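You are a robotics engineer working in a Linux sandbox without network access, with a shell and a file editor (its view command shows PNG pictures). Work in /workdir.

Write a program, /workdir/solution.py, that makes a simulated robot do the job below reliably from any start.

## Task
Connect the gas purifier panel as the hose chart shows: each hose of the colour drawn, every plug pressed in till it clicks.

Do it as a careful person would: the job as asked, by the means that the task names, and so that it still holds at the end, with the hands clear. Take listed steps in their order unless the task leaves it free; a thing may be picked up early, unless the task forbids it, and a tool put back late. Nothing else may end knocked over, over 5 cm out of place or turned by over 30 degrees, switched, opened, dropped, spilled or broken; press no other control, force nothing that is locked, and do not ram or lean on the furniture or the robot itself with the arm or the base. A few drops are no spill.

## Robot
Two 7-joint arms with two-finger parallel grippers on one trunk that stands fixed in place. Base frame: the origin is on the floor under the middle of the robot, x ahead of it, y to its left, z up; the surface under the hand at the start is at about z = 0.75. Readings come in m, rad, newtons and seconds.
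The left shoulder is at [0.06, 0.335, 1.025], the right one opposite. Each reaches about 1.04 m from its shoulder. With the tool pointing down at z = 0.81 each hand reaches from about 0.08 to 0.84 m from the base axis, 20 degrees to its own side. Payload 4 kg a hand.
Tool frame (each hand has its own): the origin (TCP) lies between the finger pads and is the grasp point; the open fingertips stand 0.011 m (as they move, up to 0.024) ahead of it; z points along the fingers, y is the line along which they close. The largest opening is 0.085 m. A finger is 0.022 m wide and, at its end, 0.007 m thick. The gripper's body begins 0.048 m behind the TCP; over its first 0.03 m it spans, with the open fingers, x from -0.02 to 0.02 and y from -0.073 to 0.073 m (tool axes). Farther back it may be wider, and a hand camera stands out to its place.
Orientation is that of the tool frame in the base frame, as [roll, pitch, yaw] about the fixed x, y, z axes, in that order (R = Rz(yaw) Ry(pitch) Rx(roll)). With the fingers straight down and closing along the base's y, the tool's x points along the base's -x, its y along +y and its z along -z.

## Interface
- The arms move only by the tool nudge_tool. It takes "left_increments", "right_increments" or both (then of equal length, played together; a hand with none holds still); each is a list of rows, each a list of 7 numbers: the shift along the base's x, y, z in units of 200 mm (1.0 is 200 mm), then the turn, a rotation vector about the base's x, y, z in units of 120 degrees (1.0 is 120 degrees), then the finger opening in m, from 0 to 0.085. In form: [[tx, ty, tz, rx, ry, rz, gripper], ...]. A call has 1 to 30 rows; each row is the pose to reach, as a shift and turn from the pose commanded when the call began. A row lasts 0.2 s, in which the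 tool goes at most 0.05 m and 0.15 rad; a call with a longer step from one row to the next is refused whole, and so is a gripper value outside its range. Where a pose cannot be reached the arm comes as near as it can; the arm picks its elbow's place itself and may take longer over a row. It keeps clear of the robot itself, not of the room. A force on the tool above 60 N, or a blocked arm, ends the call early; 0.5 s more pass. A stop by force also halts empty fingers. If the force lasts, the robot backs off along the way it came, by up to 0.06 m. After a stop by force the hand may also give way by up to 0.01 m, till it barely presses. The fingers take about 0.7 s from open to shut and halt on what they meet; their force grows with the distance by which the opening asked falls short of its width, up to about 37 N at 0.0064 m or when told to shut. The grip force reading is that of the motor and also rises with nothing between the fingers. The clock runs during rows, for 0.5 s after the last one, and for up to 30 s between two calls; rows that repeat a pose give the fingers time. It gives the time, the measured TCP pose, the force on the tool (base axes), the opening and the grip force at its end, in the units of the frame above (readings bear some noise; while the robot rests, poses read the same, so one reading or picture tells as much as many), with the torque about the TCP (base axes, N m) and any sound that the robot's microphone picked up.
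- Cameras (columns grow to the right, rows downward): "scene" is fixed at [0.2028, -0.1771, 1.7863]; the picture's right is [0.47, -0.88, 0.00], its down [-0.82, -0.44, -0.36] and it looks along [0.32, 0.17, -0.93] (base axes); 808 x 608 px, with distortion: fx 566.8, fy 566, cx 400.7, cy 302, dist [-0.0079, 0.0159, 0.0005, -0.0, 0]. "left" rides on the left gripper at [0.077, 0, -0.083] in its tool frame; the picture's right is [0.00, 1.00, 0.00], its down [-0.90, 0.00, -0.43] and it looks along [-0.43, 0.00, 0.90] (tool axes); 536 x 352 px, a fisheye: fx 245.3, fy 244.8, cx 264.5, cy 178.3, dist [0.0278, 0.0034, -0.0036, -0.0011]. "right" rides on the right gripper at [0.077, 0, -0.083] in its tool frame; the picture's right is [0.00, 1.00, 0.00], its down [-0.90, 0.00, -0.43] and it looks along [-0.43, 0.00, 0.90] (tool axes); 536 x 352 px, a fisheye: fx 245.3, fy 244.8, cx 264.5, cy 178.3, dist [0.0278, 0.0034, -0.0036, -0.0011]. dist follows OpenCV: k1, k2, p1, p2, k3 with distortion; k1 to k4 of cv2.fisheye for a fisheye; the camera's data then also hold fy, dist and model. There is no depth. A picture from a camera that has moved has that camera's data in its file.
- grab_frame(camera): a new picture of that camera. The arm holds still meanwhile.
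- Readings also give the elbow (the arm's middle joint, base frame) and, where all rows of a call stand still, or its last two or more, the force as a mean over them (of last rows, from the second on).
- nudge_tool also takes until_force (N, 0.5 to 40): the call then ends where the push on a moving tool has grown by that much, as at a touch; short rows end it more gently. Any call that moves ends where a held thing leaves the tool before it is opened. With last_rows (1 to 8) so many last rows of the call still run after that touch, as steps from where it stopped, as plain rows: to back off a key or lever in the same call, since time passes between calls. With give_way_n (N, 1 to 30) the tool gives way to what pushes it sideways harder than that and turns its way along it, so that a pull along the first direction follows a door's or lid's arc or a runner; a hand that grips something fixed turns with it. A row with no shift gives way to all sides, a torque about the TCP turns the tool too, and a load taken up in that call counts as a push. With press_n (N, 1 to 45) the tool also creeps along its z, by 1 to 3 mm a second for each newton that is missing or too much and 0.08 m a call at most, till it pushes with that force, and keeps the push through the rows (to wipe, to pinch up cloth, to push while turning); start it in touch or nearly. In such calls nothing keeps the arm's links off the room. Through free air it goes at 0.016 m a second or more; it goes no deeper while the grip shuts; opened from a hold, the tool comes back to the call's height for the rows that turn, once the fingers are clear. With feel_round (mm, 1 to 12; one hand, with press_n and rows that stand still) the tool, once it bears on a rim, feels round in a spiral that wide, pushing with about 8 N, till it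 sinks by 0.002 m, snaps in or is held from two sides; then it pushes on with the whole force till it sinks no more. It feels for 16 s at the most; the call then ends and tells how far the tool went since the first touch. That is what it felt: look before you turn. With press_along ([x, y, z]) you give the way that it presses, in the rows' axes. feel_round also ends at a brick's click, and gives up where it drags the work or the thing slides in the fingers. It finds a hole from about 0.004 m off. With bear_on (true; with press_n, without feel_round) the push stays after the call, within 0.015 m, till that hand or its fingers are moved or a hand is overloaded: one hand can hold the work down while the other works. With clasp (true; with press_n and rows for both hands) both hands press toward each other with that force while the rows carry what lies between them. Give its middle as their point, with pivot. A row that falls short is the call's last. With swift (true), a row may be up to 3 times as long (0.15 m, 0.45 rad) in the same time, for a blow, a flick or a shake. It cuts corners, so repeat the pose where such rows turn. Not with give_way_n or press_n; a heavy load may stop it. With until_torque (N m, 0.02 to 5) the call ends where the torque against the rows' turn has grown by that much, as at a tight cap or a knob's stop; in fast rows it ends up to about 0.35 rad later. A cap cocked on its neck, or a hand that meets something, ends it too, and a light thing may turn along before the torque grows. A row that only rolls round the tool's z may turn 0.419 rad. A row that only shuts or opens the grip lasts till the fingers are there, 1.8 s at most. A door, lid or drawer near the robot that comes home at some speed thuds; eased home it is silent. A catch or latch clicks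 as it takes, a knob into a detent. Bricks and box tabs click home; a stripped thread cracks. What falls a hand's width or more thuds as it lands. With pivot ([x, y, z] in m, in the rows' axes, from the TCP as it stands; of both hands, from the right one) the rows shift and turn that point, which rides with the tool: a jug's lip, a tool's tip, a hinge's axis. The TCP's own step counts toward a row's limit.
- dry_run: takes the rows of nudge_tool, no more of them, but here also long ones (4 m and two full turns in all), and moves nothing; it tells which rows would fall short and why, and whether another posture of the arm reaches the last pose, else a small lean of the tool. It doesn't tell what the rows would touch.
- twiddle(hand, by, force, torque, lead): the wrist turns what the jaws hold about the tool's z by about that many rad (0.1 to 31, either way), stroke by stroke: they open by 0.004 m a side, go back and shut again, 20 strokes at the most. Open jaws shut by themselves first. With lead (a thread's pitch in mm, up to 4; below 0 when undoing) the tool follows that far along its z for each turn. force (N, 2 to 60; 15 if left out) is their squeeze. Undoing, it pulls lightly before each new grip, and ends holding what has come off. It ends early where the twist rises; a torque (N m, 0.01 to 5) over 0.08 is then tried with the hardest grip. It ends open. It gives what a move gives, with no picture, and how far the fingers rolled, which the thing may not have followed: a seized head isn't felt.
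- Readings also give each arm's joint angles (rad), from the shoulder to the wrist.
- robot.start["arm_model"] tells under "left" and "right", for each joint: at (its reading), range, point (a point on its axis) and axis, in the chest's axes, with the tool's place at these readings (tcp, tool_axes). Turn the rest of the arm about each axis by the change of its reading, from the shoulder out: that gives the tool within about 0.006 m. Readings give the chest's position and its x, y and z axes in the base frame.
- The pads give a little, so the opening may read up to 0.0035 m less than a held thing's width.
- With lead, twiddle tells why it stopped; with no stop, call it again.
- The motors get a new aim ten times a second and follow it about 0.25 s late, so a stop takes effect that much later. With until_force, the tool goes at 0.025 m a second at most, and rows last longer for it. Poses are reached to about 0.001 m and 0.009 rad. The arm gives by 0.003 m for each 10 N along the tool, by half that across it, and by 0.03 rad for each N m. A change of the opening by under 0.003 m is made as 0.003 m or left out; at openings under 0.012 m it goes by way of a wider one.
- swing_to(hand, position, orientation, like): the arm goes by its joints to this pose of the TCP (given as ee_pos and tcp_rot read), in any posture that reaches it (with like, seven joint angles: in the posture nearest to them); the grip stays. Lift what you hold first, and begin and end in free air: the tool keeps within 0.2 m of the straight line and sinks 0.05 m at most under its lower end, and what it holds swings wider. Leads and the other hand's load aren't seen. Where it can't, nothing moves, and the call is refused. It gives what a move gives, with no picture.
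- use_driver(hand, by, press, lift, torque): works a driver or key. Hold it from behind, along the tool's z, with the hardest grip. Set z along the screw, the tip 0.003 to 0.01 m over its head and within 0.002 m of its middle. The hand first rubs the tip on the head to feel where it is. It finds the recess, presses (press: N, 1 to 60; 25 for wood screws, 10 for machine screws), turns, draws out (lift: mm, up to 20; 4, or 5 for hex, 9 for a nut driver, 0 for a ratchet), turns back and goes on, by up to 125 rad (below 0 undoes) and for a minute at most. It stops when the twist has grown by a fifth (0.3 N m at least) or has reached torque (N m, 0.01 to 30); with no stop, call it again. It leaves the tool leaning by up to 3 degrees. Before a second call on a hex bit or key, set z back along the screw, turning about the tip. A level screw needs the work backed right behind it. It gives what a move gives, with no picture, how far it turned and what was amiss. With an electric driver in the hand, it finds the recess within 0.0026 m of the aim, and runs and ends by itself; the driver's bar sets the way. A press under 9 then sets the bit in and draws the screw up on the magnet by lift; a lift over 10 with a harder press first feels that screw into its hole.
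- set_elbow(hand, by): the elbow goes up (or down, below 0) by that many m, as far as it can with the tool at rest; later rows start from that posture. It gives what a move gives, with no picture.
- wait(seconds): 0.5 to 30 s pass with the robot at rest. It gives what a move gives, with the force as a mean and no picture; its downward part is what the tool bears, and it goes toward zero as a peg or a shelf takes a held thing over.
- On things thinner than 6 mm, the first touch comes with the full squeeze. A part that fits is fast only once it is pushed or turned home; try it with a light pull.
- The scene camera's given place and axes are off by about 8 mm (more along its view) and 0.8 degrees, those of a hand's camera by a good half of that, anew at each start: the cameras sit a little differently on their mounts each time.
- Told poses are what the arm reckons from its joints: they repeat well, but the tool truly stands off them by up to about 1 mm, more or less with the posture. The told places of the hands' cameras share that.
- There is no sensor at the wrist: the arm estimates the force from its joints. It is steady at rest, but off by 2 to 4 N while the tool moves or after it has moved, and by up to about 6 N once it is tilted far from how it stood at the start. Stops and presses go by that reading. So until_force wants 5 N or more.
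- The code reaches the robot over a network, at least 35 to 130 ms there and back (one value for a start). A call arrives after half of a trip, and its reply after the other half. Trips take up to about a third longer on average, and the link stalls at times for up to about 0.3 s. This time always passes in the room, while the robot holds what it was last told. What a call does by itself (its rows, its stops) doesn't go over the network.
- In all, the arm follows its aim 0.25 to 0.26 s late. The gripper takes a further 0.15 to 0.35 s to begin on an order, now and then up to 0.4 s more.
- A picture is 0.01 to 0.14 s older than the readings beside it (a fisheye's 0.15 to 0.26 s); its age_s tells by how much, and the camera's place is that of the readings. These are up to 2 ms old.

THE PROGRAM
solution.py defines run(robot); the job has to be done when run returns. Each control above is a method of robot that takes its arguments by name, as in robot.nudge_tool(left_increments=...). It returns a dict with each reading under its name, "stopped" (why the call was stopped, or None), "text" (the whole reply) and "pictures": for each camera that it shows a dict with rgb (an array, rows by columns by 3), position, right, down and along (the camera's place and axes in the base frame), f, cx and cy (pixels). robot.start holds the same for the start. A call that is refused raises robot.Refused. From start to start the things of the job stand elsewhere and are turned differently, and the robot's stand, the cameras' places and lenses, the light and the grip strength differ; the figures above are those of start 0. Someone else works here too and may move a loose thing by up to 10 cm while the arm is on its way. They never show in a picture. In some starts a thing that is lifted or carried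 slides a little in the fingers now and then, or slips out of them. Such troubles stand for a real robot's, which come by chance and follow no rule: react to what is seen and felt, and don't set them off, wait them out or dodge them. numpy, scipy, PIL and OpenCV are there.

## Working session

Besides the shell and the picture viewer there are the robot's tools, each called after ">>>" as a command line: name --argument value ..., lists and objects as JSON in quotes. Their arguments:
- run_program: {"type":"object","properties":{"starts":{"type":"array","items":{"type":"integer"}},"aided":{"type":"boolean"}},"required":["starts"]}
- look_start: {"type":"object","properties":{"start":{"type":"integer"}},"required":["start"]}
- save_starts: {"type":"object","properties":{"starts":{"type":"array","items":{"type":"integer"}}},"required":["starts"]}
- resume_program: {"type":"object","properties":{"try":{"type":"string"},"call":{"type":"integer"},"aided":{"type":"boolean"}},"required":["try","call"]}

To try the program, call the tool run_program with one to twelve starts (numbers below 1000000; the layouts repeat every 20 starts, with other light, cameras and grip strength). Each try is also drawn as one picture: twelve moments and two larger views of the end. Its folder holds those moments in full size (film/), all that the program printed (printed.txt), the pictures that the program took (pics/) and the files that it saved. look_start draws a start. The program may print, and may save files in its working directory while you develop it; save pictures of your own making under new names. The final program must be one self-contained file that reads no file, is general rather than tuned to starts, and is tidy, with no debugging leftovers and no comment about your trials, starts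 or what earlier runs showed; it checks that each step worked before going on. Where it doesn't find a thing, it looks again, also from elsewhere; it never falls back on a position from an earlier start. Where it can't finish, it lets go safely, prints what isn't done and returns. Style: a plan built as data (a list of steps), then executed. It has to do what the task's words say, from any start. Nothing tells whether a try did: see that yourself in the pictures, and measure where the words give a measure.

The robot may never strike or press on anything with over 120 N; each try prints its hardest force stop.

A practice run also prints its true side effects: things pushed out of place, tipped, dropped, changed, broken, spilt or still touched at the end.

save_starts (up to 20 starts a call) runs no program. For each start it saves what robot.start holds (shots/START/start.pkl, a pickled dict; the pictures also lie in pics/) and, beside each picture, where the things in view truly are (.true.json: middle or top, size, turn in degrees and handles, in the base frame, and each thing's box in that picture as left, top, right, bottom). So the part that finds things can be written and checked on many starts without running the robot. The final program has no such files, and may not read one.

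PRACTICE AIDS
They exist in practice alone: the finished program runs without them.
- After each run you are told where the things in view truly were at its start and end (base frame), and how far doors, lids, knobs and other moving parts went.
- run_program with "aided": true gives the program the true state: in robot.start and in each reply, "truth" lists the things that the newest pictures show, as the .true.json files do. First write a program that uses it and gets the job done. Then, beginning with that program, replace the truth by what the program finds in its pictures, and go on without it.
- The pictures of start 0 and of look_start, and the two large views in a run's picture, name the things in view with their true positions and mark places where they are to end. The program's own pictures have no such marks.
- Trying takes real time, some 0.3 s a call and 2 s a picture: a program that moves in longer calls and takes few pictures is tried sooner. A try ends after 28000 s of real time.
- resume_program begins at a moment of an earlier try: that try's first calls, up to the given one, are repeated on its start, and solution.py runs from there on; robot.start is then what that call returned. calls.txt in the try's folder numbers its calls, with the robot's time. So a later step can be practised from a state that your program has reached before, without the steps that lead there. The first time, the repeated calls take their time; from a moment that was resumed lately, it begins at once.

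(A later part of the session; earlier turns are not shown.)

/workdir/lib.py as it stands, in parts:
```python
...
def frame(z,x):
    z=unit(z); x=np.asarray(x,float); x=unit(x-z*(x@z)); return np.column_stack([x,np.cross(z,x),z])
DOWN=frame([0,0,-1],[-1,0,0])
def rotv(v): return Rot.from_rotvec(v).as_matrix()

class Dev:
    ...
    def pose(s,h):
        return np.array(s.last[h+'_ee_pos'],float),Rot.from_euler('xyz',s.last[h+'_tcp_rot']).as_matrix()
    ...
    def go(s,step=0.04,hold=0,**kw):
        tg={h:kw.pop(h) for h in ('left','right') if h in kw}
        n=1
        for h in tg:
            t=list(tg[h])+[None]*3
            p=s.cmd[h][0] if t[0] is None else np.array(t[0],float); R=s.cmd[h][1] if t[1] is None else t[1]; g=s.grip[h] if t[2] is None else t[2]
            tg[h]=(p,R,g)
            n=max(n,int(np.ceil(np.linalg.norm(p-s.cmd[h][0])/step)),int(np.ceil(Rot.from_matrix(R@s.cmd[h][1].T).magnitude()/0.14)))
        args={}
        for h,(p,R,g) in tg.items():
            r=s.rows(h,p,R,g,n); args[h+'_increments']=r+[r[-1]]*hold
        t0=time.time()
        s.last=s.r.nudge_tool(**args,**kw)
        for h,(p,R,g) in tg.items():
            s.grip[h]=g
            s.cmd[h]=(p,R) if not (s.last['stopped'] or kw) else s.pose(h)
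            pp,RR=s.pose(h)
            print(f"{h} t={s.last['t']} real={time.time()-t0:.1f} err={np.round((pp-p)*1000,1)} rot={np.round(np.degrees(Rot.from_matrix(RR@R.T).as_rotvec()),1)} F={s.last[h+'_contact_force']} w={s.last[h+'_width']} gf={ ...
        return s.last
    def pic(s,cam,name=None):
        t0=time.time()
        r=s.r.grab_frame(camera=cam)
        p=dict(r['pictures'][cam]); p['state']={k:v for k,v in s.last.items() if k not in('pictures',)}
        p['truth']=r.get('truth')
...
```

>>> run_program --starts '[0]' --aided true

```text
start 0: the program ran to its end; ended at 14 s after 16 calls; force stops 0; side effects: none; picture: runs/003_start0/film.png
truly, at the start (base frame, m): brown gas hose middle [0.609, 0.26, 0.753]; brown hose plug middle [0.526, 0.28, 0.757], turned -90.0 degrees; brown hose plug middle [0.526, 0.24, 0.757], turned -90.0 degrees; brown gas hose middle [0.501, -0.184, 0.753]; brown hose plug middle [0.416, -0.17, 0.757], turned -86.0 degrees; brown hose plug middle [0.419, -0.21, 0.757], turned -87.0 degrees; brown gas hose middle [0.839, -0.278, 0.753]; brown hose plug middle [0.754, -0.275, 0.757], turned -78.0 degrees; brown hose plug middle [0.762, -0.314, 0.757], turned -79.0 degrees; red gas hose middle [0.7, 0.315, 0.753]; red hose plug middle [0.623, 0.347, 0.757], turned -102.0 degrees; red hose plug middle [0.614, 0.308, 0.757], turned -103.0 degrees; red gas hose middle [0.844, -0.198, 0.753]; red hose plug middle [0.762, -0.167, 0.757], turned -89.0 degrees; red hose plug middle [0.763, -0.207, 0.757], turned -89.0 degrees; blue gas hose middle [0.818, 0.298, 0.753]
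truly, at the end (base frame, m): brown gas hose middle [0.609, 0.26, 0.753]; brown hose plug middle [0.526, 0.28, 0.757], turned -90.0 degrees; brown hose plug middle [0.526, 0.24, 0.757], turned -90.0 degrees; brown gas hose middle [0.501, -0.184, 0.753]; brown hose plug middle [0.416, -0.17, 0.757], turned -86.0 degrees; brown hose plug middle [0.419, -0.21, 0.757], turned -87.0 degrees; brown gas hose middle [0.839, -0.278, 0.753]; brown hose plug middle [0.754, -0.275, 0.757], turned -78.0 degrees; brown hose plug middle [0.762, -0.314, 0.757], turned -79.0 degrees; red gas hose middle [0.7, 0.315, 0.753]; red hose plug middle [0.623, 0.347, 0.757], turned -102.0 degrees; red hose plug middle [0.614, 0.308, 0.757], turned -103.0 degrees; red gas hose middle [0.844, -0.198, 0.753]; red hose plug middle [0.762, -0.167, 0.757], turned -89.0 degrees; red hose plug middle [0.763, -0.207, 0.757], turned -89.0 degrees; blue gas hose middle [0.818, 0.298, 0.753]
0 True ['Refused', 'start']
left t=2.2 real=2.4 err=[-0.4  0.6  0.9] rot=[-0.2 -0.1  0. ] F=[2.3, -1.3, 0.3] w=0.0851 gf=0.0 stop=None pics=[]
right t=2.2 real=2.4 err=[ 0.1 -0.1 -0.3] rot=[-0.2  0.1 -0.1] F=[1.1, -0.7, 1.4] w=0.0851 gf=0.0 stop=None pics=[]
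t: 2.2
left_ee_pos: [0.4496, 0.4006, 1.0509]
left_tcp_rot: [-3.138, 0.002, -3.141]
left_contact_force: [2.3, -1.3, 0.3]
left_moment: [0.2, 0.34, 0.05]
left_width: 0.0851
left_finger_force: 0.0
left_joint angles: [-0.829, 0.33, -0.88, 1.573, 0.255, 1.36, 3.065]
left_elbow: [0.1431, 0.4321, 1.424]
right_ee_pos: [0.6001, 0.0199, 0.9297]
right_tcp_rot: [-3.138, -0.002, 3.14]
right_contact_force: [1.1, -0.7, 1.4]
right_moment: [0.15, -0.02, -0.04]
right_width: 0.0851
right_finger_force: 0.0
right_joint angles: [0.29, 1.08, -1.025, 0.77, 0.855, 1.595, 2.215]
right_elbow: [0.4162, -0.2331, 1.2281]
left joints allow a turn about the tool's z of: [0.873, -6.283]
right joints allow a turn about the tool's z of: [5.585, -0.873]
chest position: [-0.0001, -0.0, 1.0247]
chest axes: [[1.0, 0.0001, 0.0], [-0.0001, 1.0, 0.0001], [0.0, -0.0001, 1.0]]
['stopped', 'text', 't', 'left_ee_pos', 'left_tcp_rot', 'left_contact_force', 'left_moment', 'left_width', 'left_finger_force', 'left_joint angles', 'left_elbow', 'right_ee_pos', 'right_tcp_rot', 'right_contact_force', 'right_moment', 'right_width', 'right_finger_force', 'right_joint angles', 'right_elbow', "left joints allow a turn about the tool's z of", "right joints allow a turn about the tool's z of", 'chest position', 'chest axes', 'truth', 'pictures']
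pic 00_right 1.1 ['stopped', 'text', 'taken', 'truth', 'pictures']
pic 01_scene 1.1 
right t=3.8 real=1.3 err=[ 0.3 -0.2  0. ] rot=[-0.2 -0.2 -0.2] F=[0.0, 0.2, 0.8] w=0.0851 gf=0.1 stop=None pics=[]
pic 02_right 1.1 
right t=5.0 real=1.8 err=[-0.5  0.1  0. ] rot=[ 0.2 -0.   0.1] F=[-0.2, -0.6, 1.4] w=0.0851 gf=0.5 stop=None pics=[]
pic 03_right 1.1 
right t=6.2 real=2.3 err=[  -0.5 -120.4   -6.5] rot=[ 0.2 -0.   0. ] F=[-0.8, 0.3, -0.1] w=0.0851 gf=0.0 stop=None pics=[]
pic 04_right 0.9 
right t=10.0 real=6.0 err=[   0.6 -119.8   -6.3] rot=[ 0.   0.2 -0.1] F=[1.1, 0.2, 1.6] w=0.0851 gf=0.0 stop=None pics=[]
pic 05_right 1.4 
right t=12.4 real=3.9 err=[   0.4 -120.5   -7.2] rot=[ 0.1 -0.1  0. ] F=[1.3, -0.7, 2.1] w=0.0403 gf=0.0 stop=None pics=[]
pic 06_right 1.0 
right t=14.2 real=1.9 err=[   0.5 -120.2    0.2] rot=[0.5 0.  0.2] F=[-3.6, -2.3, 19.3] w=0.0384 gf=5.7 stop=None pics=[]
pic 07_right 1.0 
pic 08_scene 1.3
```

```bash
cd /workdir; ls -R runs/003_start0 | head -60; cat runs/003_start0/calls.txt | cut -c1-300
```

```text
runs/003_start0:
00_right.pkl
01_scene.pkl
02_right.pkl
03_right.pkl
04_right.pkl
05_right.pkl
06_right.pkl
07_right.pkl
08_scene.pkl
calls.txt
film
film.png
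pics
printed.txt
solution.py

runs/003_start0/film:
00_0s.png
01_0s.png
02_2s.png
03_2s.png
04_2s.png
05_10s.png
06_10s.png
07_14s.png
08_14s.png
09_14s.png
10_14s.png
11_14s.png

runs/003_start0/pics:
000_left.json
000_left.png
000_right.json
000_right.png
000_scene.json
000_scene.png
002_right.json
002_right.png
003_scene.json
003_scene.png
005_right.json
005_right.png
007_right.json
007_right.png
009_right.json
009_right.png
012_right.json
012_right.png
014_right.json
014_right.png
016_right.json
016_right.png
017_scene.json
017_scene.png
1 2.2 s nudge_tool
2 2.2 s grab_frame
3 2.3 s grab_frame
4 3.8 s nudge_tool
5 3.9 s grab_frame
6 5.0 s nudge_tool
7 5.0 s grab_frame
8 6.2 s nudge_tool
9 6.3 s grab_frame
10 10.0 s nudge_tool
11 10.0 s grab_frame
12 12.4 s nudge_tool
13 12.5 s grab_frame
14 14.2 s nudge_tool
15 14.2 s grab_frame
16 14.2 s grab_frame
```

View /workdir/runs/003_start0/film.png

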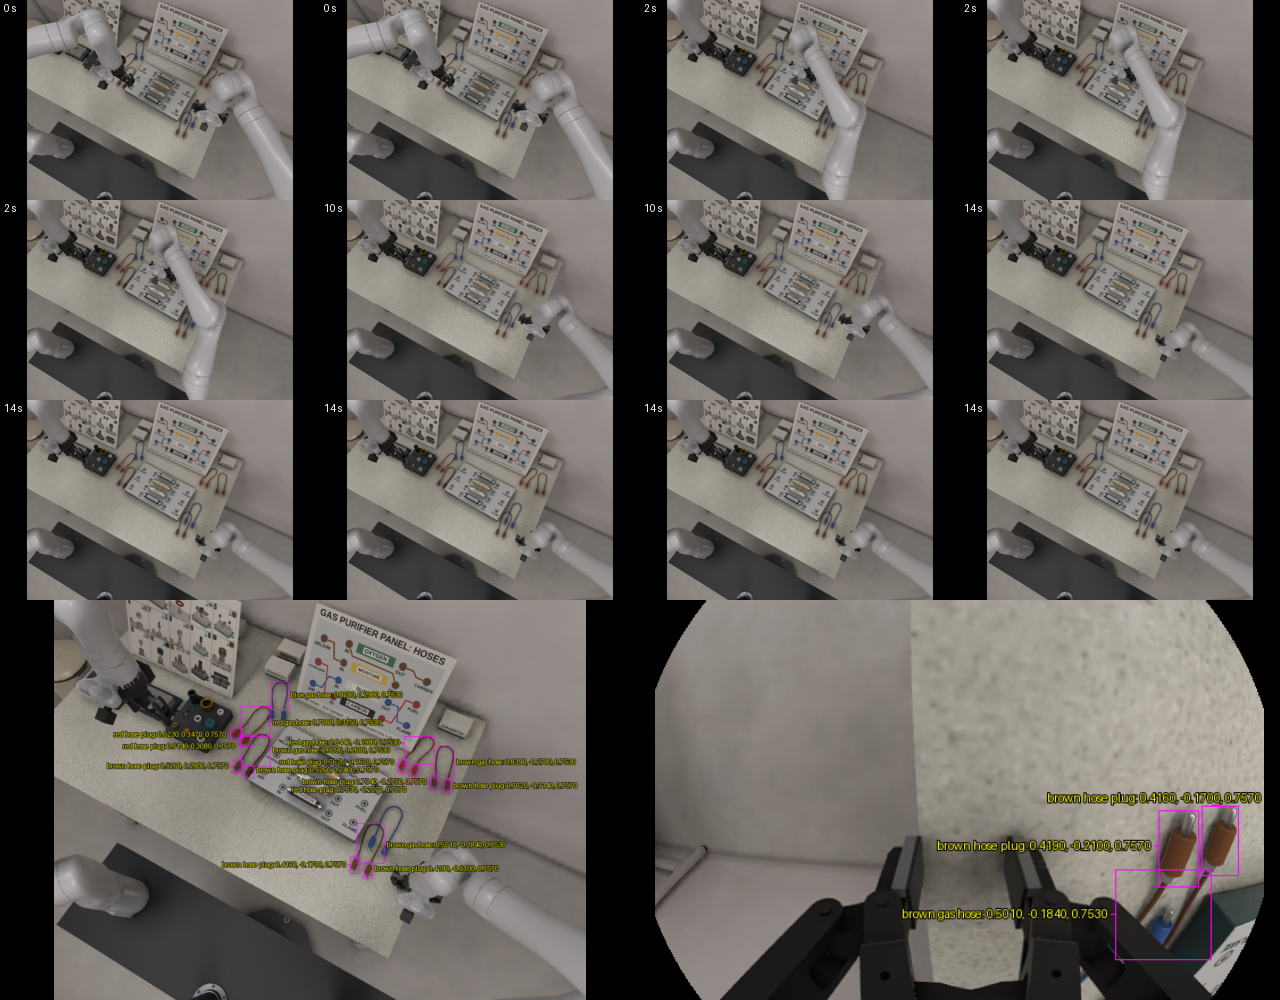

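```bash
cd /workdir; cat > mont.py <<'E'
import sys,cv2,numpy as np,pickle
def load(f):
    if f.endswith('.pkl'): return cv2.cvtColor(pickle.load(open(f,'rb'))['rgb'],cv2.COLOR_RGB2BGR)
    return cv2.imread(f)
def mont(files,cols,scale,out='v/m.png'):
    ims=[load(f) if isinstance(f,str) else f for f in files]
    H,W=ims[0].shape[:2]; W=int(W*scale);H=int(H*scale)
    o=[]
    for f,i in zip(files,ims):
        s=min(W/i.shape[1],H/i.shape[0]); i=cv2.resize(i,None,fx=s,fy=s,interpolation=cv2.INTER_CUBIC if s>1 else cv2.INTER_AREA)
        c=np.zeros((H,W,3),np.uint8); c[:min(H,i.shape[0]),:min(W,i.shape[1])]=i[:H,:W]
        if isinstance(f,str): cv2.putText(c,f.split('/')[-1],(4,14),0,0.5,(0,255,255),1)
        o.append(c)
    while len(o)%cols: o.append(o[0]*0)
    cv2.imwrite(out,np.vstack([np.hstack(o[i:i+cols]) for i in range(0,len(o),cols)]))
if __name__=='__main__':
    mont(sys.argv[3:],int(sys.argv[1]),float(sys.argv[2]))
E
cd runs/003_start0; cd ../..; python3 mont.py 2 1.6 runs/003_start0/0{0,2,3,4}_right.pkl
```

```text
(no output)
```

View /workdir/v/m.png

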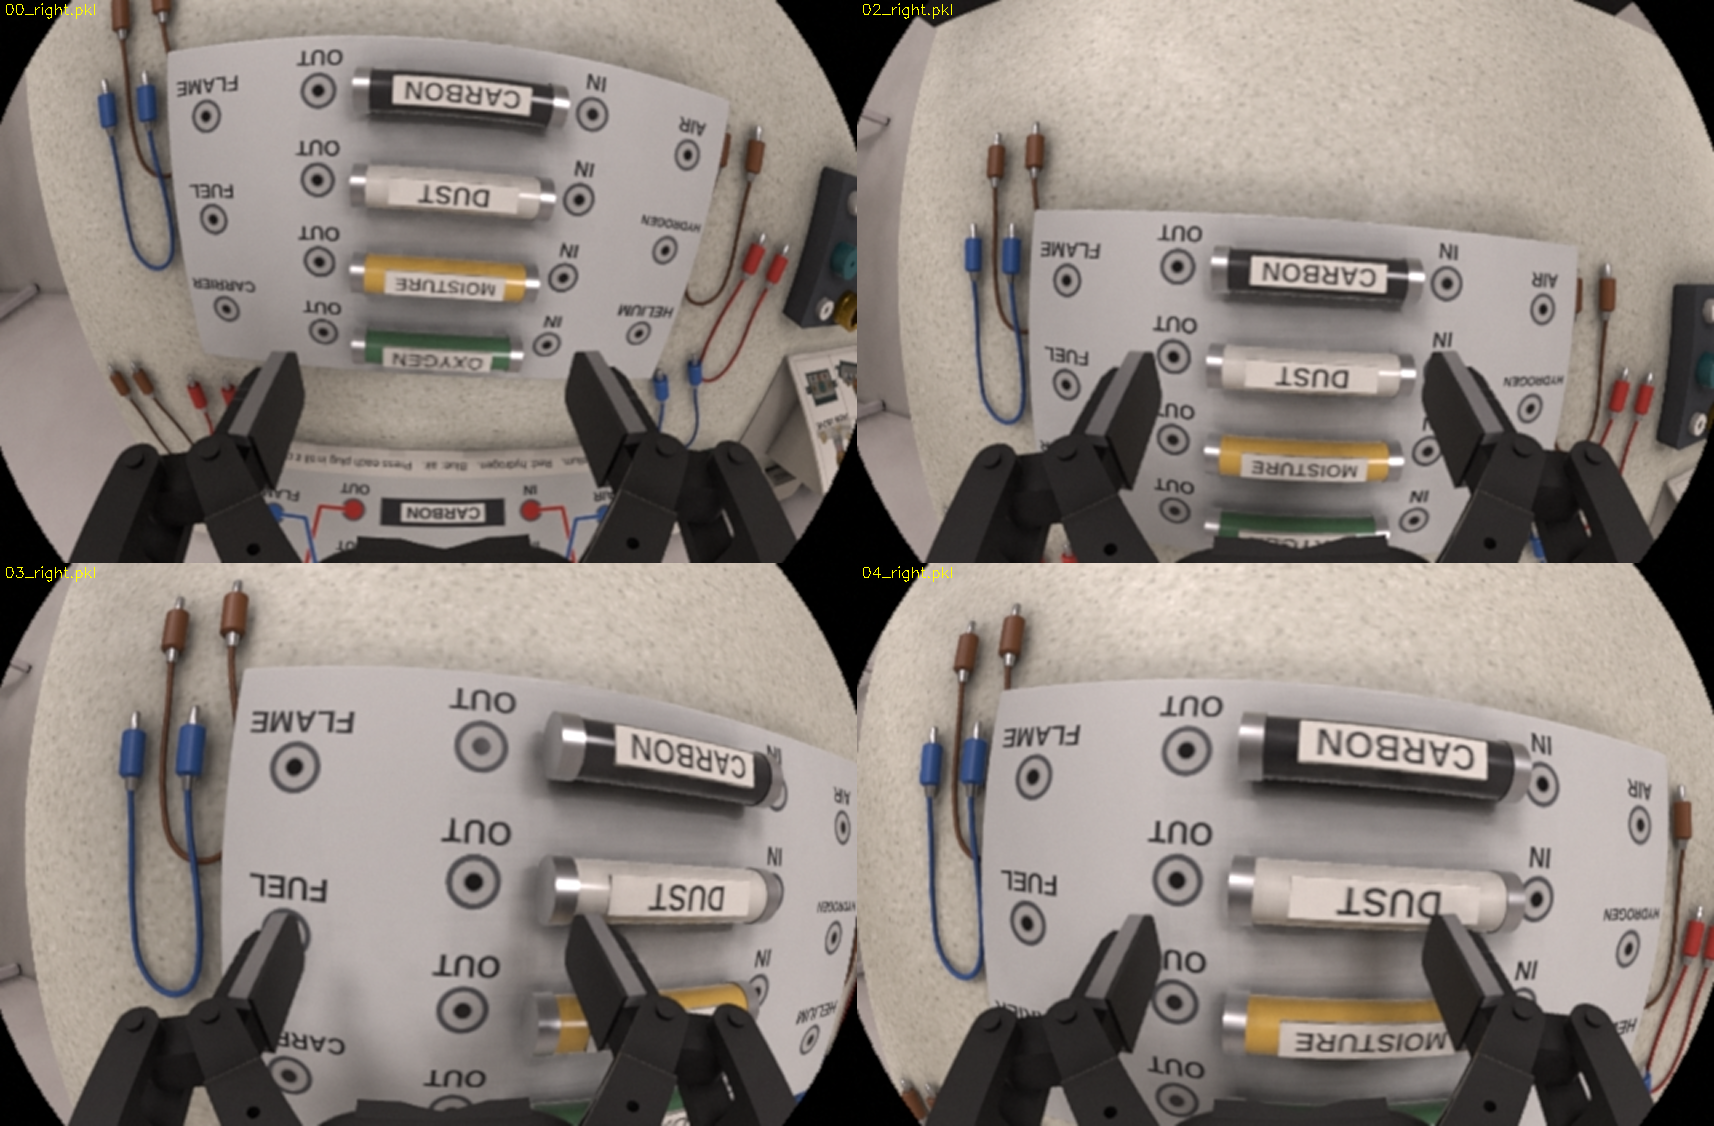

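```bash
cd /workdir; cat > cam.py <<'E'
import numpy as np, cv2, pickle
from scipy.spatial.transform import Rotation as Rot
class Cam:
    def __init__(s,p):
        s.rgb=p['rgb']; s.pos=np.array(p['position'],float)
        R=np.column_stack([p['right'],p['down'],p['along']]); u,_,v=np.linalg.svd(R); s.R=u@v
        s.fx=p['f']; s.fy=p.get('fy',p['f']); s.cx=p['cx']; s.cy=p['cy']; s.k=np.array(p['dist'],float); s.fish=p['model']=='fisheye'
    def project(s,P):
        q=(np.asarray(P,float)-s.pos)@s.R
        x,y,z=q[...,0],q[...,1],q[...,2]
        if s.fish:
            r=np.hypot(x,y)+1e-12; t=np.arctan2(r,z); t2=t*t
            m=t*(1+t2*(s.k[0]+t2*(s.k[1]+t2*(s.k[2]+t2*s.k[3]))))/r
            a,b=x*m,y*m
        else:
            x=x/z;y=y/z;r2=x*x+y*y;m=1+r2*(s.k[0]+r2*(s.k[1]+r2*s.k[4]))
            a=x*m+2*s.k[2]*x*y+s.k[3]*(r2+2*x*x); b=y*m+s.k[2]*(r2+2*y*y)+2*s.k[3]*x*y
        return np.stack([a*s.fx+s.cx,b*s.fy+s.cy],-1)
    def ray(s,uv):
        uv=np.asarray(uv,float); a=(uv[...,0]-s.cx)/s.fx; b=(uv[...,1]-s.cy)/s.fy
        if s.fish:
            d=np.hypot(a,b)+1e-12; t=d.copy()
            for _ in range(8):
                t2=t*t; t=d/(1+t2*(s.k[0]+t2*(s.k[1]+t2*(s.k[2]+t2*s.k[3]))))
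            q=np.stack([a/d*np.sin(t),b/d*np.sin(t),np.cos(t)],-1)
        else:
            x,y=a.copy(),b.copy()
            for _ in range(6):
                r2=x*x+y*y;m=1+r2*(s.k[0]+r2*(s.k[1]+r2*s.k[4]))
                x=(a-2*s.k[2]*x*y-s.k[3]*(r2+2*x*x))/m; y=(b-s.k[2]*(r2+2*y*y)-2*s.k[3]*x*y)/m
            q=np.stack([x,y,np.ones_like(x)],-1); q/=np.linalg.norm(q,axis=-1,keepdims=True)
        return q@s.R.T
    def onz(s,uv,z):
        d=s.ray(uv); return s.pos+d*((z-s.pos[2])/d[...,2])[...,None]
    def ortho(s,x0,x1,y0,y1,z,res):
        X,Y=np.meshgrid(np.arange(x1,x0,-res),np.arange(y1,y0,-res),indexing='ij')
        uv=s.project(np.stack([X,Y,X*0+z],-1)).astype(np.float32)
        return cv2.remap(s.rgb,uv[...,0],uv[...,1],cv2.INTER_CUBIC)
def L(f): return pickle.load(open(f,'rb'))
def save(f,rgb): cv2.imwrite(f,cv2.cvtColor(rgb,cv2.COLOR_RGB2BGR))
E
cat > tri.py <<'E'
from cam import *
from scipy.optimize import least_squares
ps=[L(f'runs/003_start0/0{i}_right.pkl') for i in (0,2,3,4)]
cs=[Cam(p) for p in ps]
# rough picks in the montage
pk=[{'FLAME':(206,116),'FUEL':(213,219),'CARRIER':(226,308),'O4':(318,90),'O3':(317,180),'O2':(319,262),'O1':(323,331),'I4':(592,114),'I3':(578,199),'I2':(563,277),'I1':(546,344),'AIR':(687,155),'H':(665,250),'HE':(638,333)},
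{'FLAME':(1067,280),'FUEL':(1066,384),'O4':(1177,267),'O3':(1173,356),'O2':(1172,439),'O1':(1174,510),'I4':(1446,283),'I1':(1414,520),'AIR':(1542,309),'H':(1530,408)},
{'FLAME':(294,767),'O4':(481,746),'O3':(473,881),'O2':(462,1010),'CARRIER':(289,1076),'AIR':(843,827),'H':(833,938),'HE':(809,1039)},
{'FLAME':(1033,777),'FUEL':(1027,922),'O4':(1186,750),'O3':(1177,880),'O2':(1173,1002),'O1':(1176,1100),'I4':(1542,784),'I3':(1536,899),'AIR':(1640,824),'H':(1628,948)}]
obs=[]
for i,d in enumerate(pk):
    g=cv2.cvtColor(cs[i].rgb,cv2.COLOR_RGB2GRAY).astype(float)
    for n,(u,v) in d.items():
        u=(u-857*(i%2)+.5)/1.6-.5; v=(v-563*(i//2)+.5)/1.6-.5
        r=5 if i>=2 and n[0] in 'OF' else 3
        for _ in range(3):
            Y,X=np.mgrid[0:352,0:536]; m=np.hypot(X-u,Y-v)<r
            w=np.clip(np.percentile(g[m],70)-g[m],0,None)**2; u=(X[m]*w).sum()/w.sum(); v=(Y[m]*w).sum()/w.sum()
        obs.append((i,n,u,v))
names=list(pk[0])
def res(x):
    P=x[:42].reshape(14,3); out=[]
    import copy
    cc=[]
    for c in cs:
        c2=copy.copy(c); c2.pos=c.pos+c.R@x[42:45]; c2.R=c.R@Rot.from_rotvec(x[45:48]).as_matrix(); cc.append(c2)
    for i,n,u,v in obs: out+=list(cc[i].project(P[names.index(n)])-[u,v])
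    return np.r_[np.array(out)/0.3,x[42:45]/0.004,x[45:48]/0.008]
x0=np.r_[np.concatenate([cs[0].onz(np.array([o[2],o[3]]),0.78) for o in obs[:14]]),np.zeros(6)]
r=least_squares(res,x0); print(np.std(r.fun[:-6])*.3,r.x[42:])
P=r.x[:42].reshape(14,3)
c=P[3:11].mean(0); e=P[7:11].mean(0)-P[3:7].mean(0); e/=np.linalg.norm(e); f=np.cross(e,[0,0,1])
print(c,e)
for n,p in zip(names,P): print(n,p.round(4),round((p-c)@f*1000,1),round((p-c)@e*1000,1))
save('v/o.png',cs[0].ortho(0.45,0.75,-0.2,0.25,c[2],0.0003))
E
python3 tri.py
```

```text
0.3377540697172341 [ 0.00042537  0.00338942 -0.00511425 -0.00308347  0.00400024  0.00118586]
[0.61736788 0.05639796 0.74460755] [ 0.2467232   0.86709522 -0.43275114]
FLAME [ 0.5181 -0.1091  0.7938] -45.3 -189.3
FUEL [ 0.585  -0.1161  0.7897] 14.5 -177.1
CARRIER [ 0.6503 -0.1185  0.7941] 71.7 -165.0
O4 [ 0.5108 -0.0367  0.7936] -69.5 -128.2
O3 [ 0.5627 -0.0395  0.7955] -23.7 -118.6
O2 [ 0.614  -0.0429  0.7964] 21.5 -109.3
O1 [ 0.6702 -0.0484  0.7891] 71.7 -97.1
I4 [0.5215 0.1181 0.798 ] -98.4 6.8
I3 [0.5733 0.1153 0.7962] -52.7 17.9
I2 [0.8061 0.2746 0.3968] 109.8 386.3
I1 [0.6804 0.1105 0.7912] 41.3 42.3
AIR [0.5378 0.1874 0.7999] -101.3 70.0
H [0.6028 0.1832 0.7997] -43.9 82.5
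HE [0.6672 0.1782 0.8012] 13.2 93.4
```

View /workdir/v/o.png

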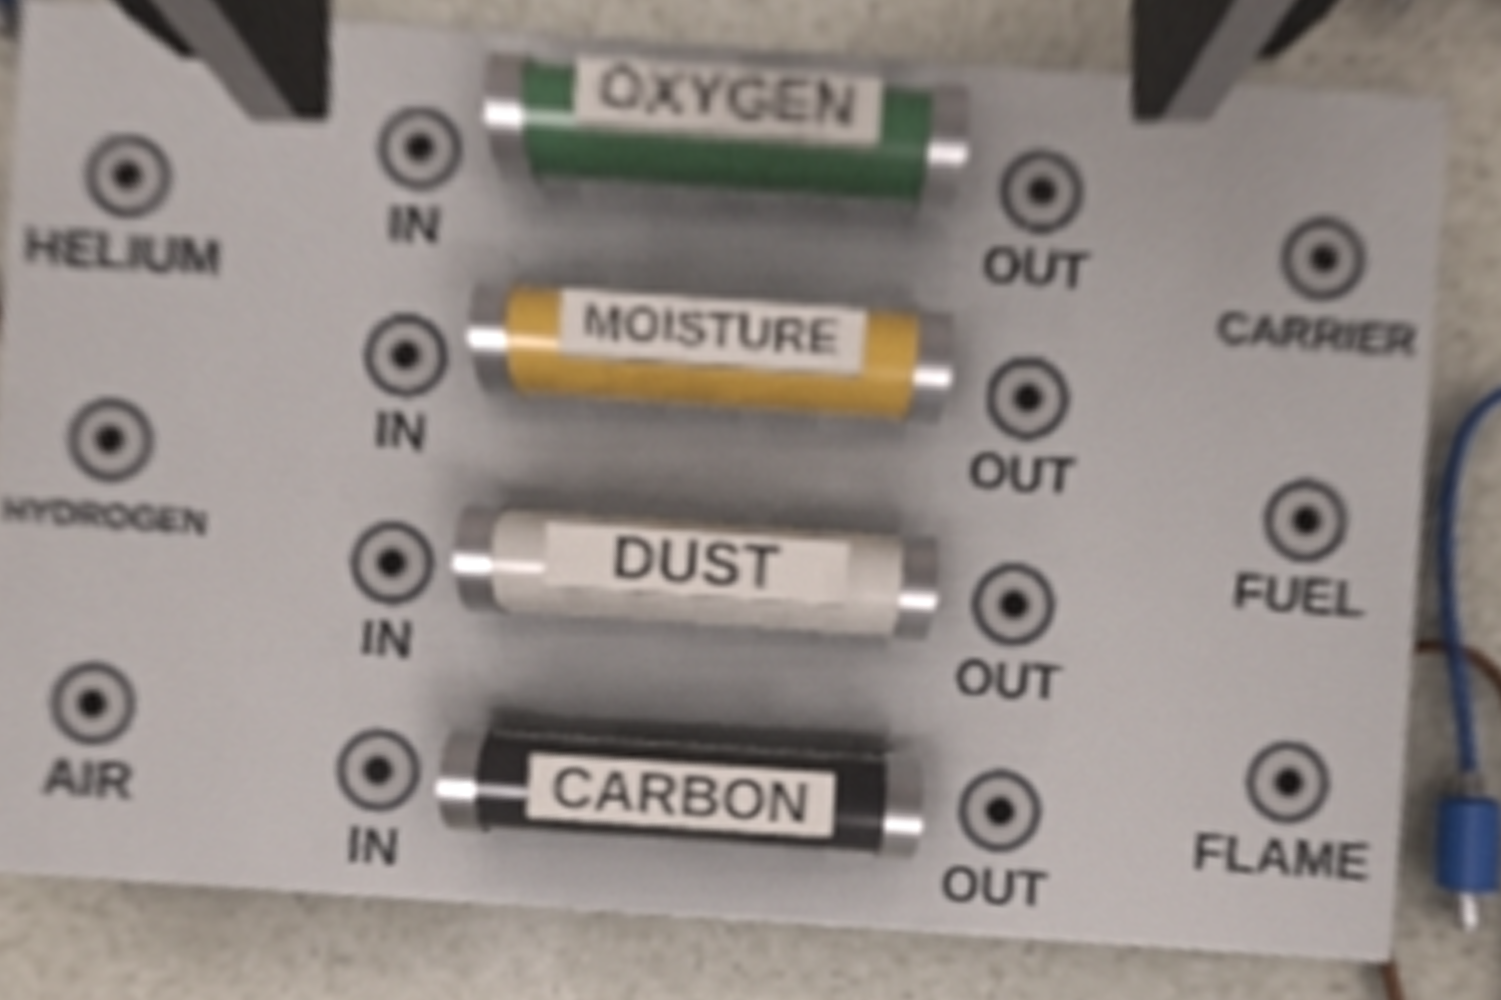

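```bash
cd /workdir; cat > kin.py <<'E'
import numpy as np, pickle
from scipy.spatial.transform import Rotation as Rot
st=pickle.load(open('/workdir/shots/0/start.pkl','rb'))
def rod(a,t):
    K=np.array([[0,-a[2],a[1]],[a[2],0,-a[0]],[-a[1],a[0],0]]); return np.eye(3)+np.sin(t)*K+(1-np.cos(t))*K@K
class Arm:
    def __init__(s,h,st=st):
        m=st['arm_model'][h]; c=np.array(st['chest position'])
        s.at=np.array(m['at']); s.rng=np.array(m['range']); s.pt=np.array(m['point'])+c; s.ax=np.array(m['axis']); s.ax/=np.linalg.norm(s.ax,axis=1)[:,None]
        s.tcp=np.array(m['tcp'])+c; s.R0=np.array(m['tool_axes']).T
    def fk(s,q):
        R=np.eye(3); t=np.zeros(3); P=[];A=[]
        for i in range(7):
            p=R@s.pt[i]+t; a=R@s.ax[i]; P.append(p);A.append(a)
            Q=rod(a,q[i]-s.at[i]); R=Q@R; t=Q@(t-p)+p
        return R@s.tcp+t,R@s.R0,np.array(P),np.array(A)
    def ik(s,p,R,q,it=100):
        q=np.array(q,float)
        for _ in range(it):
            x,Q,P,A=s.fk(q); e=np.r_[p-x,0.3*Rot.from_matrix(R@Q.T).as_rotvec()]
            if np.linalg.norm(e)<2e-4: return q,True
            J=np.vstack([np.cross(A,x-P).T,0.3*A.T])
            dq=J.T@np.linalg.solve(J@J.T+1e-4*np.eye(6),e); dq*=min(1,0.3/np.abs(dq).max())
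            q=np.clip(q+dq,s.rng[:,0],s.rng[:,1])
        return q,False
if __name__=='__main__':
    a=Arm('right'); x,R,P,A=a.fk(a.at); print(x,R); print(np.linalg.norm(P[3]-P[1]),np.linalg.norm(P[5]-P[3]),np.linalg.norm(x-P[5]))
    for h in ('left','right'):
        a=Arm(h)
        for q in ([0,0,0,0,0,0,0],):
            print(h,a.fk(np.array(q,float))[:3])
E
python3 kin.py
```

```text
[ 0.4824 -0.2506  1.0067] [[-1.e+00  6.e-04  5.e-04]
 [ 6.e-04  1.e+00 -1.e-04]
 [-5.e-04 -1.e-04 -1.e+00]]
0.420822789306853 0.31445661067943853 0.3095000161550883
left (array([0.05983466, 0.3287621 , 2.06927272]), array([[-1.00000009e+00,  1.08140964e-05,  1.44435131e-04],
       [-1.11362492e-05, -1.00000136e+00, -1.51481527e-05],
       [ 1.43794790e-04, -1.50697158e-05,  1.00000129e+00]]), array([[0.0599    , 0.3301    , 0.8963    ],
       [0.05988614, 0.33551478, 1.0247    ],
       [0.059926  , 0.34188774, 1.23511598],
       [0.05990794, 0.33547796, 1.44541045],
       [0.05990166, 0.32910602, 1.65390363],
       [0.05987582, 0.32891745, 1.75977216],
       [0.05984256, 0.32879144, 1.92727258]]))
right (array([ 0.05979648, -0.32843954,  2.06933557]), array([[-1.00000029e+00,  7.01979157e-05, -1.49749357e-04],
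       [-7.02560257e-05, -1.00000018e+00,  5.37746553e-05],
       [-1.49805605e-04,  5.40851707e-05,  1.00000012e+00]]), array([[ 0.0599    , -0.3299    ,  0.8963    ],
       [ 0.05992618, -0.33525344,  1.0247    ],
       [ 0.05993326, -0.34167333,  1.23508357],
       [ 0.05989174, -0.33524312,  1.44544747],
       [ 0.05981775, -0.32887318,  1.65393303],
       [ 0.05977096, -0.3286554 ,  1.75983562],
       [ 0.05978875, -0.32843296,  1.92733554]]))
```

```bash
cd /workdir; python3 -c "
import cv2
a=cv2.imread('shots/4/pics/000_scene.png')[0:200,100:600]
b=cv2.imread('shots/5/pics/000_scene.png')[0:200,300:800]
c=cv2.imread('shots/13/pics/000_scene.png')[60:360,100:600]
import numpy as np
cv2.imwrite('v/a.png',cv2.resize(cv2.convertScaleAbs(np.vstack([a,b,c]),alpha=1.6),None,fx=2,fy=2,interpolation=cv2.INTER_CUBIC))
"
```

```text
(no output)
```

View /workdir/v/a.png

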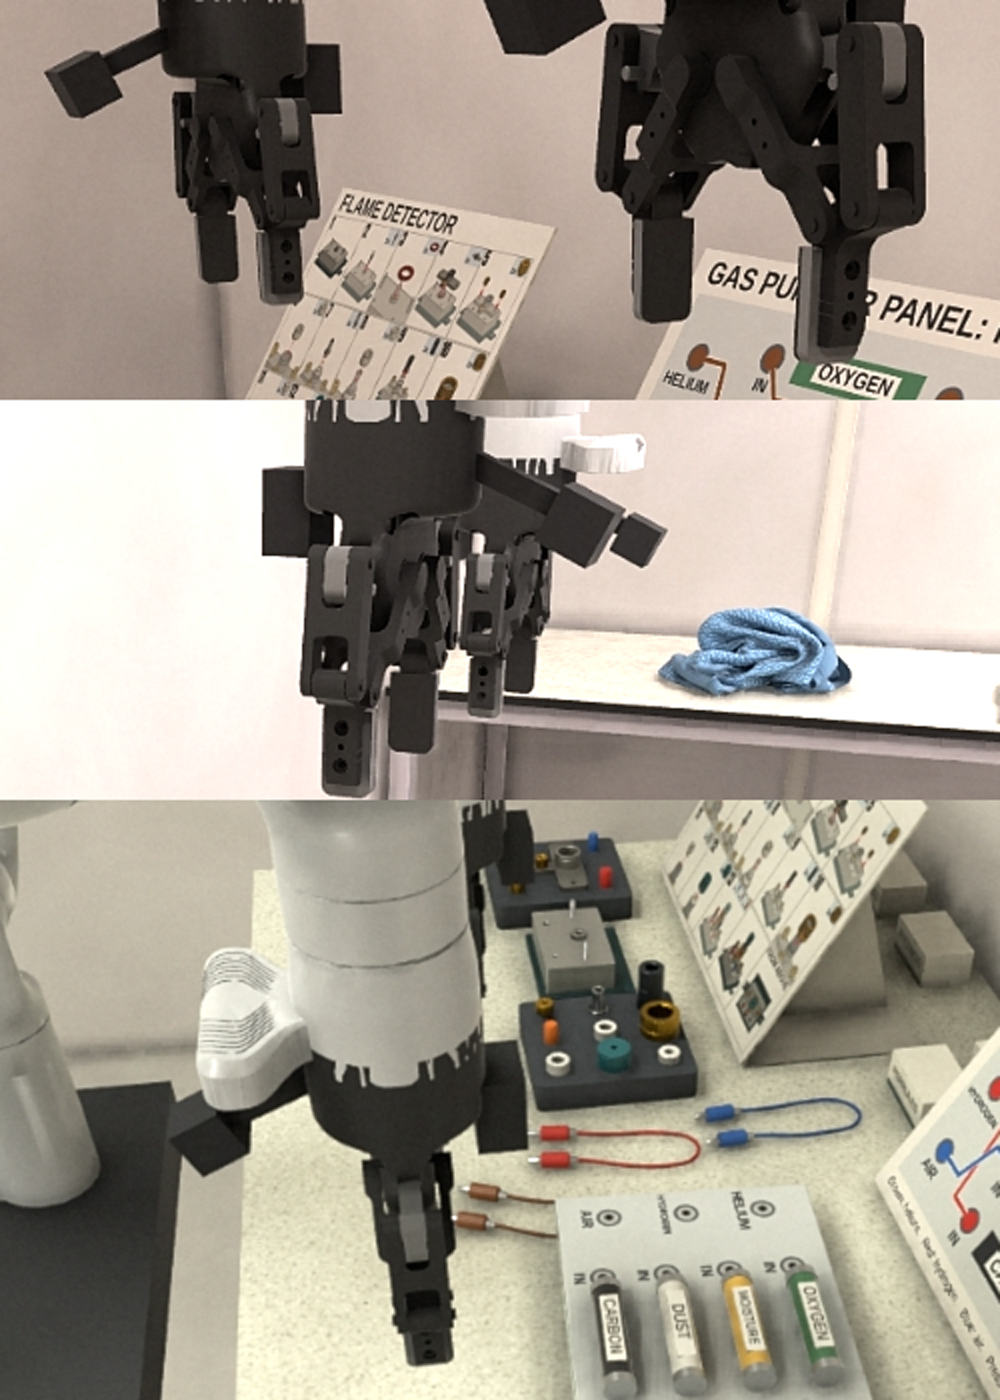

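```bash
cd /workdir; python3 - <<'E'
s=open('lib.py').read()
s=s.replace("""            s.cmd[h]=(p,R) if not (s.last['stopped'] or kw) else s.pose(h)
            pp,RR=s.pose(h)
""","""            pp,RR=s.pose(h)
            bad=np.linalg.norm(pp-p)>0.004 or Rot.from_matrix(RR@R.T).magnitude()>0.03
            s.cmd[h]=(p,R) if not (s.last['stopped'] or bad) else s.pose(h)
            extra=[l for l in s.last['text'].split('\\n') if not l.startswith(('t:','left_','right_','chest','left joints','right joints'))]
            if extra: print('   >>',extra)
""")
s+='''
    def wait(s,t):
        s.last=s.r.wait(seconds=t); return s.last
    def truth(s,key='plug'):
        return [t for t in s.last.get('truth',[]) if key in t['name']]
def lean(az,phi):
    """tool leaning phi from vertical with the wrist toward azimuth az; camera on the low side"""
    az=np.radians(az); phi=np.radians(phi); h=np.array([np.cos(az),np.sin(az),0])
    return frame(-h*np.sin(phi)+np.array([0,0,-np.cos(phi)]),h*np.cos(phi)+np.array([0,0,-np.sin(phi)]))
def yaw(a): return rotv([0,0,np.radians(a)])
'''
open('lib.py','w').write(s)
E
cat > exp.py <<'E'
def run(robot):
    d=Dev(robot)
    R=yaw(11)@DOWN
    P=np.array([0.409,-0.303,0.757])
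    d.go(right=(P+[0,0,0.08],R,0.03),left=([0.40,0.05,0.95],lean(110,45),0.085),hold=2); d.pic('right')
    d.go(right=(P+[0,0,0.02],R,0.03),hold=2); d.pic('right')
    d.go(right=(None,None,0.0),hold=4); d.pic('right')
    d.go(right=(P+[0,0,0.12],R),step=0.02,hold=2); d.pic('right'); d.pic('scene')
    d.go(right=([0.38,-0.25,1.0],R),step=0.02,hold=2); d.pic('scene')
    d.go(right=([0.38,-0.1,1.13],R),step=0.02,hold=2); 
    for i in range(8):
        p=d.pic('left'); d.wait(0.5); print(d.last['t'],[ (t['centre'],t['yaw'],t['tilt']) for t in p['truth'] if 'plug' in t['name'] and t['centre'][2]>0.77])
    d.pic('scene'); d.pic('right')
    d.wait(5)
    for i in range(3):
        p=d.pic('left'); d.wait(0.5); print(d.last['t'],[ (t['centre'],t['yaw'],t['tilt']) for t in p['truth'] if 'plug' in t['name'] and t['centre'][2]>0.77])
    print(p['truth'])
E
cat lib.py exp.py > solution.py
```

```text
(no output)
```

>>> run_program --starts '[6]' --aided true

```text
start 6: the program ran to its end; ended at 35 s after 37 calls; force stops 0; side effects: hose brown1 b is still touched; picture: runs/004_start6/film.png
truly, at the start (base frame, m): brown gas hose middle [0.471, 0.266, 0.753]; brown hose plug middle [0.39, 0.238, 0.757], turned -59.0 degrees; brown hose plug middle [0.412, 0.204, 0.757], turned -58.0 degrees; brown gas hose middle [0.487, -0.267, 0.753]; brown hose plug middle [0.402, -0.263, 0.757], turned -79.0 degrees; brown hose plug middle [0.409, -0.303, 0.757], turned -79.0 degrees; brown gas hose middle [0.769, -0.331, 0.753]; brown hose plug middle [0.684, -0.322, 0.757], turned -82.0 degrees; brown hose plug middle [0.689, -0.362, 0.757], turned -83.0 degrees; red gas hose middle [0.477, 0.311, 0.755]; red hose plug middle [0.39, 0.323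, 0.757], turned -85.0 degrees; red hose plug middle [0.4, 0.278, 0.758], turned -81.0 degrees; red gas hose middle [0.772, -0.254, 0.753]; red hose plug middle [0.688, -0.237, 0.757], turned -88.0 degrees; red hose plug middle [0.69, -0.277, 0.757], turned -88.0 degrees; blue gas hose middle [0.733, 0.247, 0.753]
truly, at the end (base frame, m): brown gas hose middle [0.471, 0.266, 0.753]; brown hose plug middle [0.39, 0.238, 0.757], turned -59.0 degrees; brown hose plug middle [0.412, 0.204, 0.757], turned -58.0 degrees; brown gas hose middle [0.451, -0.095, 1.007]; brown hose plug middle [0.453, -0.074, 0.864], turned 123.0 degrees; brown hose plug middle [0.381, -0.1, 1.111], turned -79.0 degrees; brown gas hose middle [0.769, -0.331, 0.753]; brown hose plug middle [0.684, -0.322, 0.757], turned -82.0 degrees; brown hose plug middle [0.689, -0.362, 0.757], turned -83.0 degrees; red gas hose middle [0.477, 0.311, 0.755]; red hose plug middle [0.39, 0.323, 0.757], turned -85.0 degrees; red hose plug middle [0.4, 0.278, 0.758], turned -81.0 degrees; red gas hose middle [0.772, -0.254, 0.753]; red hose plug middle [0.688, -0.237, 0.757], turned -88.0 degrees; red hose plug middle [0.69, -0.277, 0.757], turned -88.0 degrees; blue gas hose middle [0.733, 0.247, 0.753]
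: [[0.409, 0.25, 0.757], [0.431, 0.216, 0.757], [0.52, 0.277, 0.752], [0.503, 0.306, 0.752]], 'top_z': 0.757}, {'name': 'brown hose plug', 'centre': [0.39, 0.238, 0.757], 'size': [0.015, 0.015, 0.046], 'yaw': -59.0, 'tilt': 90, 'foot_top_z': [0.75, 0.765]}, {'name': 'brown hose plug', 'centre': [0.412, 0.204, 0.757], 'size': [0.015, 0.015, 0.046], 'yaw': -58.0, 'tilt': 90, 'foot_top_z': [0.75, 0.765]}, {'name': 'brown gas hose', 'centre': [0.451, -0.095, 1.007], 'corners': [[0.403, -0.095, 1.111], [0.403, -0.095, 1.111], [0.467, -0.109, 1.003], [0.455, -0.076, 0.886]], 'top_z': 1.111}, {'name': 'brown hose plug', 'centre': [0.453, -0.074, 0.864], 'size': [0.015, 0.015, 0.046], 'yaw': 123.0, 'tilt': 5, 'foot_top_z': [0.84, 0.887]}, {'name': 'brown hose plug', 'centre': [0.381, -0.1, 1.111], 'size': [0.015, 0.015, 0.046], 'yaw': -79.0, 'tilt': 90, 'foot_top_z': [1.103, 1.118]}, {'name': 'brown gas hose', 'centre': [0.769, -0.331, 0.753], 'corners': [[0.706, -0.32, 0.757], [0.711, -0.359, 0.757], [0.818, -0.342, 0.752], [0.815, -0.308, 0.752]], 'top_z': 0.757}, {'name': 'brown hose plug', 'centre': [0.684, -0.322, 0.757], 'size': [0.015, 0.015, 0.046], 'yaw': -82.0, 'tilt': 90, 'foot_top_z': [0.75, 0.765]}, {'name': 'brown hose plug', 'centre': [0.689, -0.362, 0.757], 'size': [0.015, 0.015, 0.046], 'yaw': -83.0, 'tilt': 90, 'foot_top_z': [0.75, 0.765]}, {'name': 'red gas hose', 'centre': [0.477, 0.311, 0.755], 'corners': [[0.412, 0.325, 0.757], [0.422, 0.282, 0.758], [0.527, 0.303, 0.755], [0.525, 0.332, 0.753]], 'top_z': 0.758}, {'name': 'red hose plug', 'centre': [0.39, 0.323, 0.757], 'size': [0.015, 0.015, 0.046], 'yaw': -85.0, 'tilt': 90, 'foot_top_z': [0.749, 0.766]}, {'name': 'red hose plug', 'centre': [0.4, 0.278, 0.758], 'size': [0.015, 0.015, 0.046], 'yaw': -81.0,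 'tilt': 89, 'foot_top_z': [0.748, 0.767]}, {'name': 'red gas hose', 'centre': [0.772, -0.254, 0.753], 'corners': [[0.71, -0.236, 0.757], [0.712, -0.276, 0.757], [0.82, -0.269, 0.752], [0.822, -0.239, 0.752]], 'top_z': 0.757}, {'name': 'red hose plug', 'centre': [0.688, -0.237, 0.757], 'size': [0.015, 0.015, 0.046], 'yaw': -88.0, 'tilt': 90, 'foot_top_z': [0.75, 0.765]}, {'name': 'red hose plug', 'centre': [0.69, -0.277, 0.757], 'size': [0.015, 0.015, 0.046], 'yaw': -88.0, 'tilt': 90, 'foot_top_z': [0.75, 0.765]}, {'name': 'blue gas hose', 'centre': [0.733, 0.247, 0.753], 'corners': [[0.668, 0.244, 0.757], [0.775, 0.22, 0.752], [0.783, 0.251, 0.752], [0.681, 0.282, 0.757]], 'top_z': 0.757}]
```

```bash
cd /workdir; head -n -1 runs/004_start6/printed.txt | cut -c1-260; R=runs/004_start6; python3 mont.py 3 1.1 $R/0[0-3]_right.pkl $R/04_scene.pkl $R/05_scene.pkl $R/06_left.pkl $R/14_scene.pkl $R/15_right.pkl
```

```text
left t=3.5 real=4.4 err=[0.  0.2 0.1] rot=[ 0.1 -0.  -0. ] F=[-2.2, -4.3, -0.7] w=0.0853 gf=0.0 stop=None pics=[]
right t=3.5 real=4.4 err=[ 0.   0.1 -0.1] rot=[-0.1  0.  -0.1] F=[0.6, -0.5, -0.1] w=0.0296 gf=0.1 stop=None pics=[]
pic 00_right 1.2 ['stopped', 'text', 'taken', 'truth', 'pictures']
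right t=5.1 real=1.8 err=[-0.3 -0.5 -0.2] rot=[-0.1  0.  -0.1] F=[-0.2, 0.4, 0.2] w=0.0296 gf=0.1 stop=None pics=[]
pic 01_right 1.6 
right t=7.5 real=4.5 err=[-0.3 -0.6 -0.1] rot=[-0.1 -0.  -0.1] F=[-0.2, 0.4, 0.2] w=0.015 gf=42.9 stop=None pics=[]
pic 02_right 1.2 
right t=9.6 real=7.1 err=[-0.3 -0.4 -0.1] rot=[-0.1  0.  -0.1] F=[-0.5, 0.2, -0.9] w=0.015 gf=42.6 stop=None pics=[]
pic 03_right 1.4 
pic 04_scene 1.6 
right t=12.3 real=8.2 err=[0.1 0.  0.4] rot=[-0.1  0.  -0. ] F=[0.0, -1.0, -1.3] w=0.015 gf=43.0 stop=None pics=[]
pic 05_scene 1.4 
right t=15.5 real=8.2 err=[-0.1 -0.2  0.1] rot=[-0.1  0.  -0. ] F=[-0.1, -0.3, -1.0] w=0.015 gf=42.8 stop=None pics=[]
pic 06_left 1.9 
16.7 [([0.456, -0.071, 0.864], 123.0, 5), ([0.381, -0.1, 1.111], -79.0, 90)]
pic 07_left 1.2 
18.2 [([0.453, -0.074, 0.864], 123.0, 5), ([0.381, -0.1, 1.111], -79.0, 90)]
pic 08_left 1.7 
19.4 [([0.453, -0.074, 0.864], 123.0, 5), ([0.381, -0.1, 1.111], -79.0, 90)]
pic 09_left 1.2 
20.7 [([0.453, -0.074, 0.864], 123.0, 5), ([0.381, -0.1, 1.111], -79.0, 90)]
pic 10_left 1.1 
22.0 [([0.453, -0.074, 0.864], 123.0, 5), ([0.381, -0.1, 1.111], -79.0, 90)]
pic 11_left 1.1 
23.2 [([0.453, -0.074, 0.864], 123.0, 5), ([0.381, -0.1, 1.111], -79.0, 90)]
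pic 12_left 1.6 
24.5 [([0.453, -0.074, 0.864], 123.0, 5), ([0.381, -0.1, 1.111], -79.0, 90)]
pic 13_left 1.1 
25.8 [([0.453, -0.074, 0.864], 123.0, 5), ([0.381, -0.1, 1.111], -79.0, 90)]
pic 14_scene 1.5 
pic 15_right 1.1 
pic 16_left 1.7 
32.9 [([0.453, -0.074, 0.864], 123.0, 5), ([0.381, -0.1, 1.111], -79.0, 90)]
pic 17_left 1.2 
34.1 [([0.453, -0.074, 0.864], 123.0, 5), ([0.381, -0.1, 1.111], -79.0, 90)]
pic 18_left 1.2 
35.4 [([0.453, -0.074, 0.864], 123.0, 5), ([0.381, -0.1, 1.111], -79.0, 90)]
```

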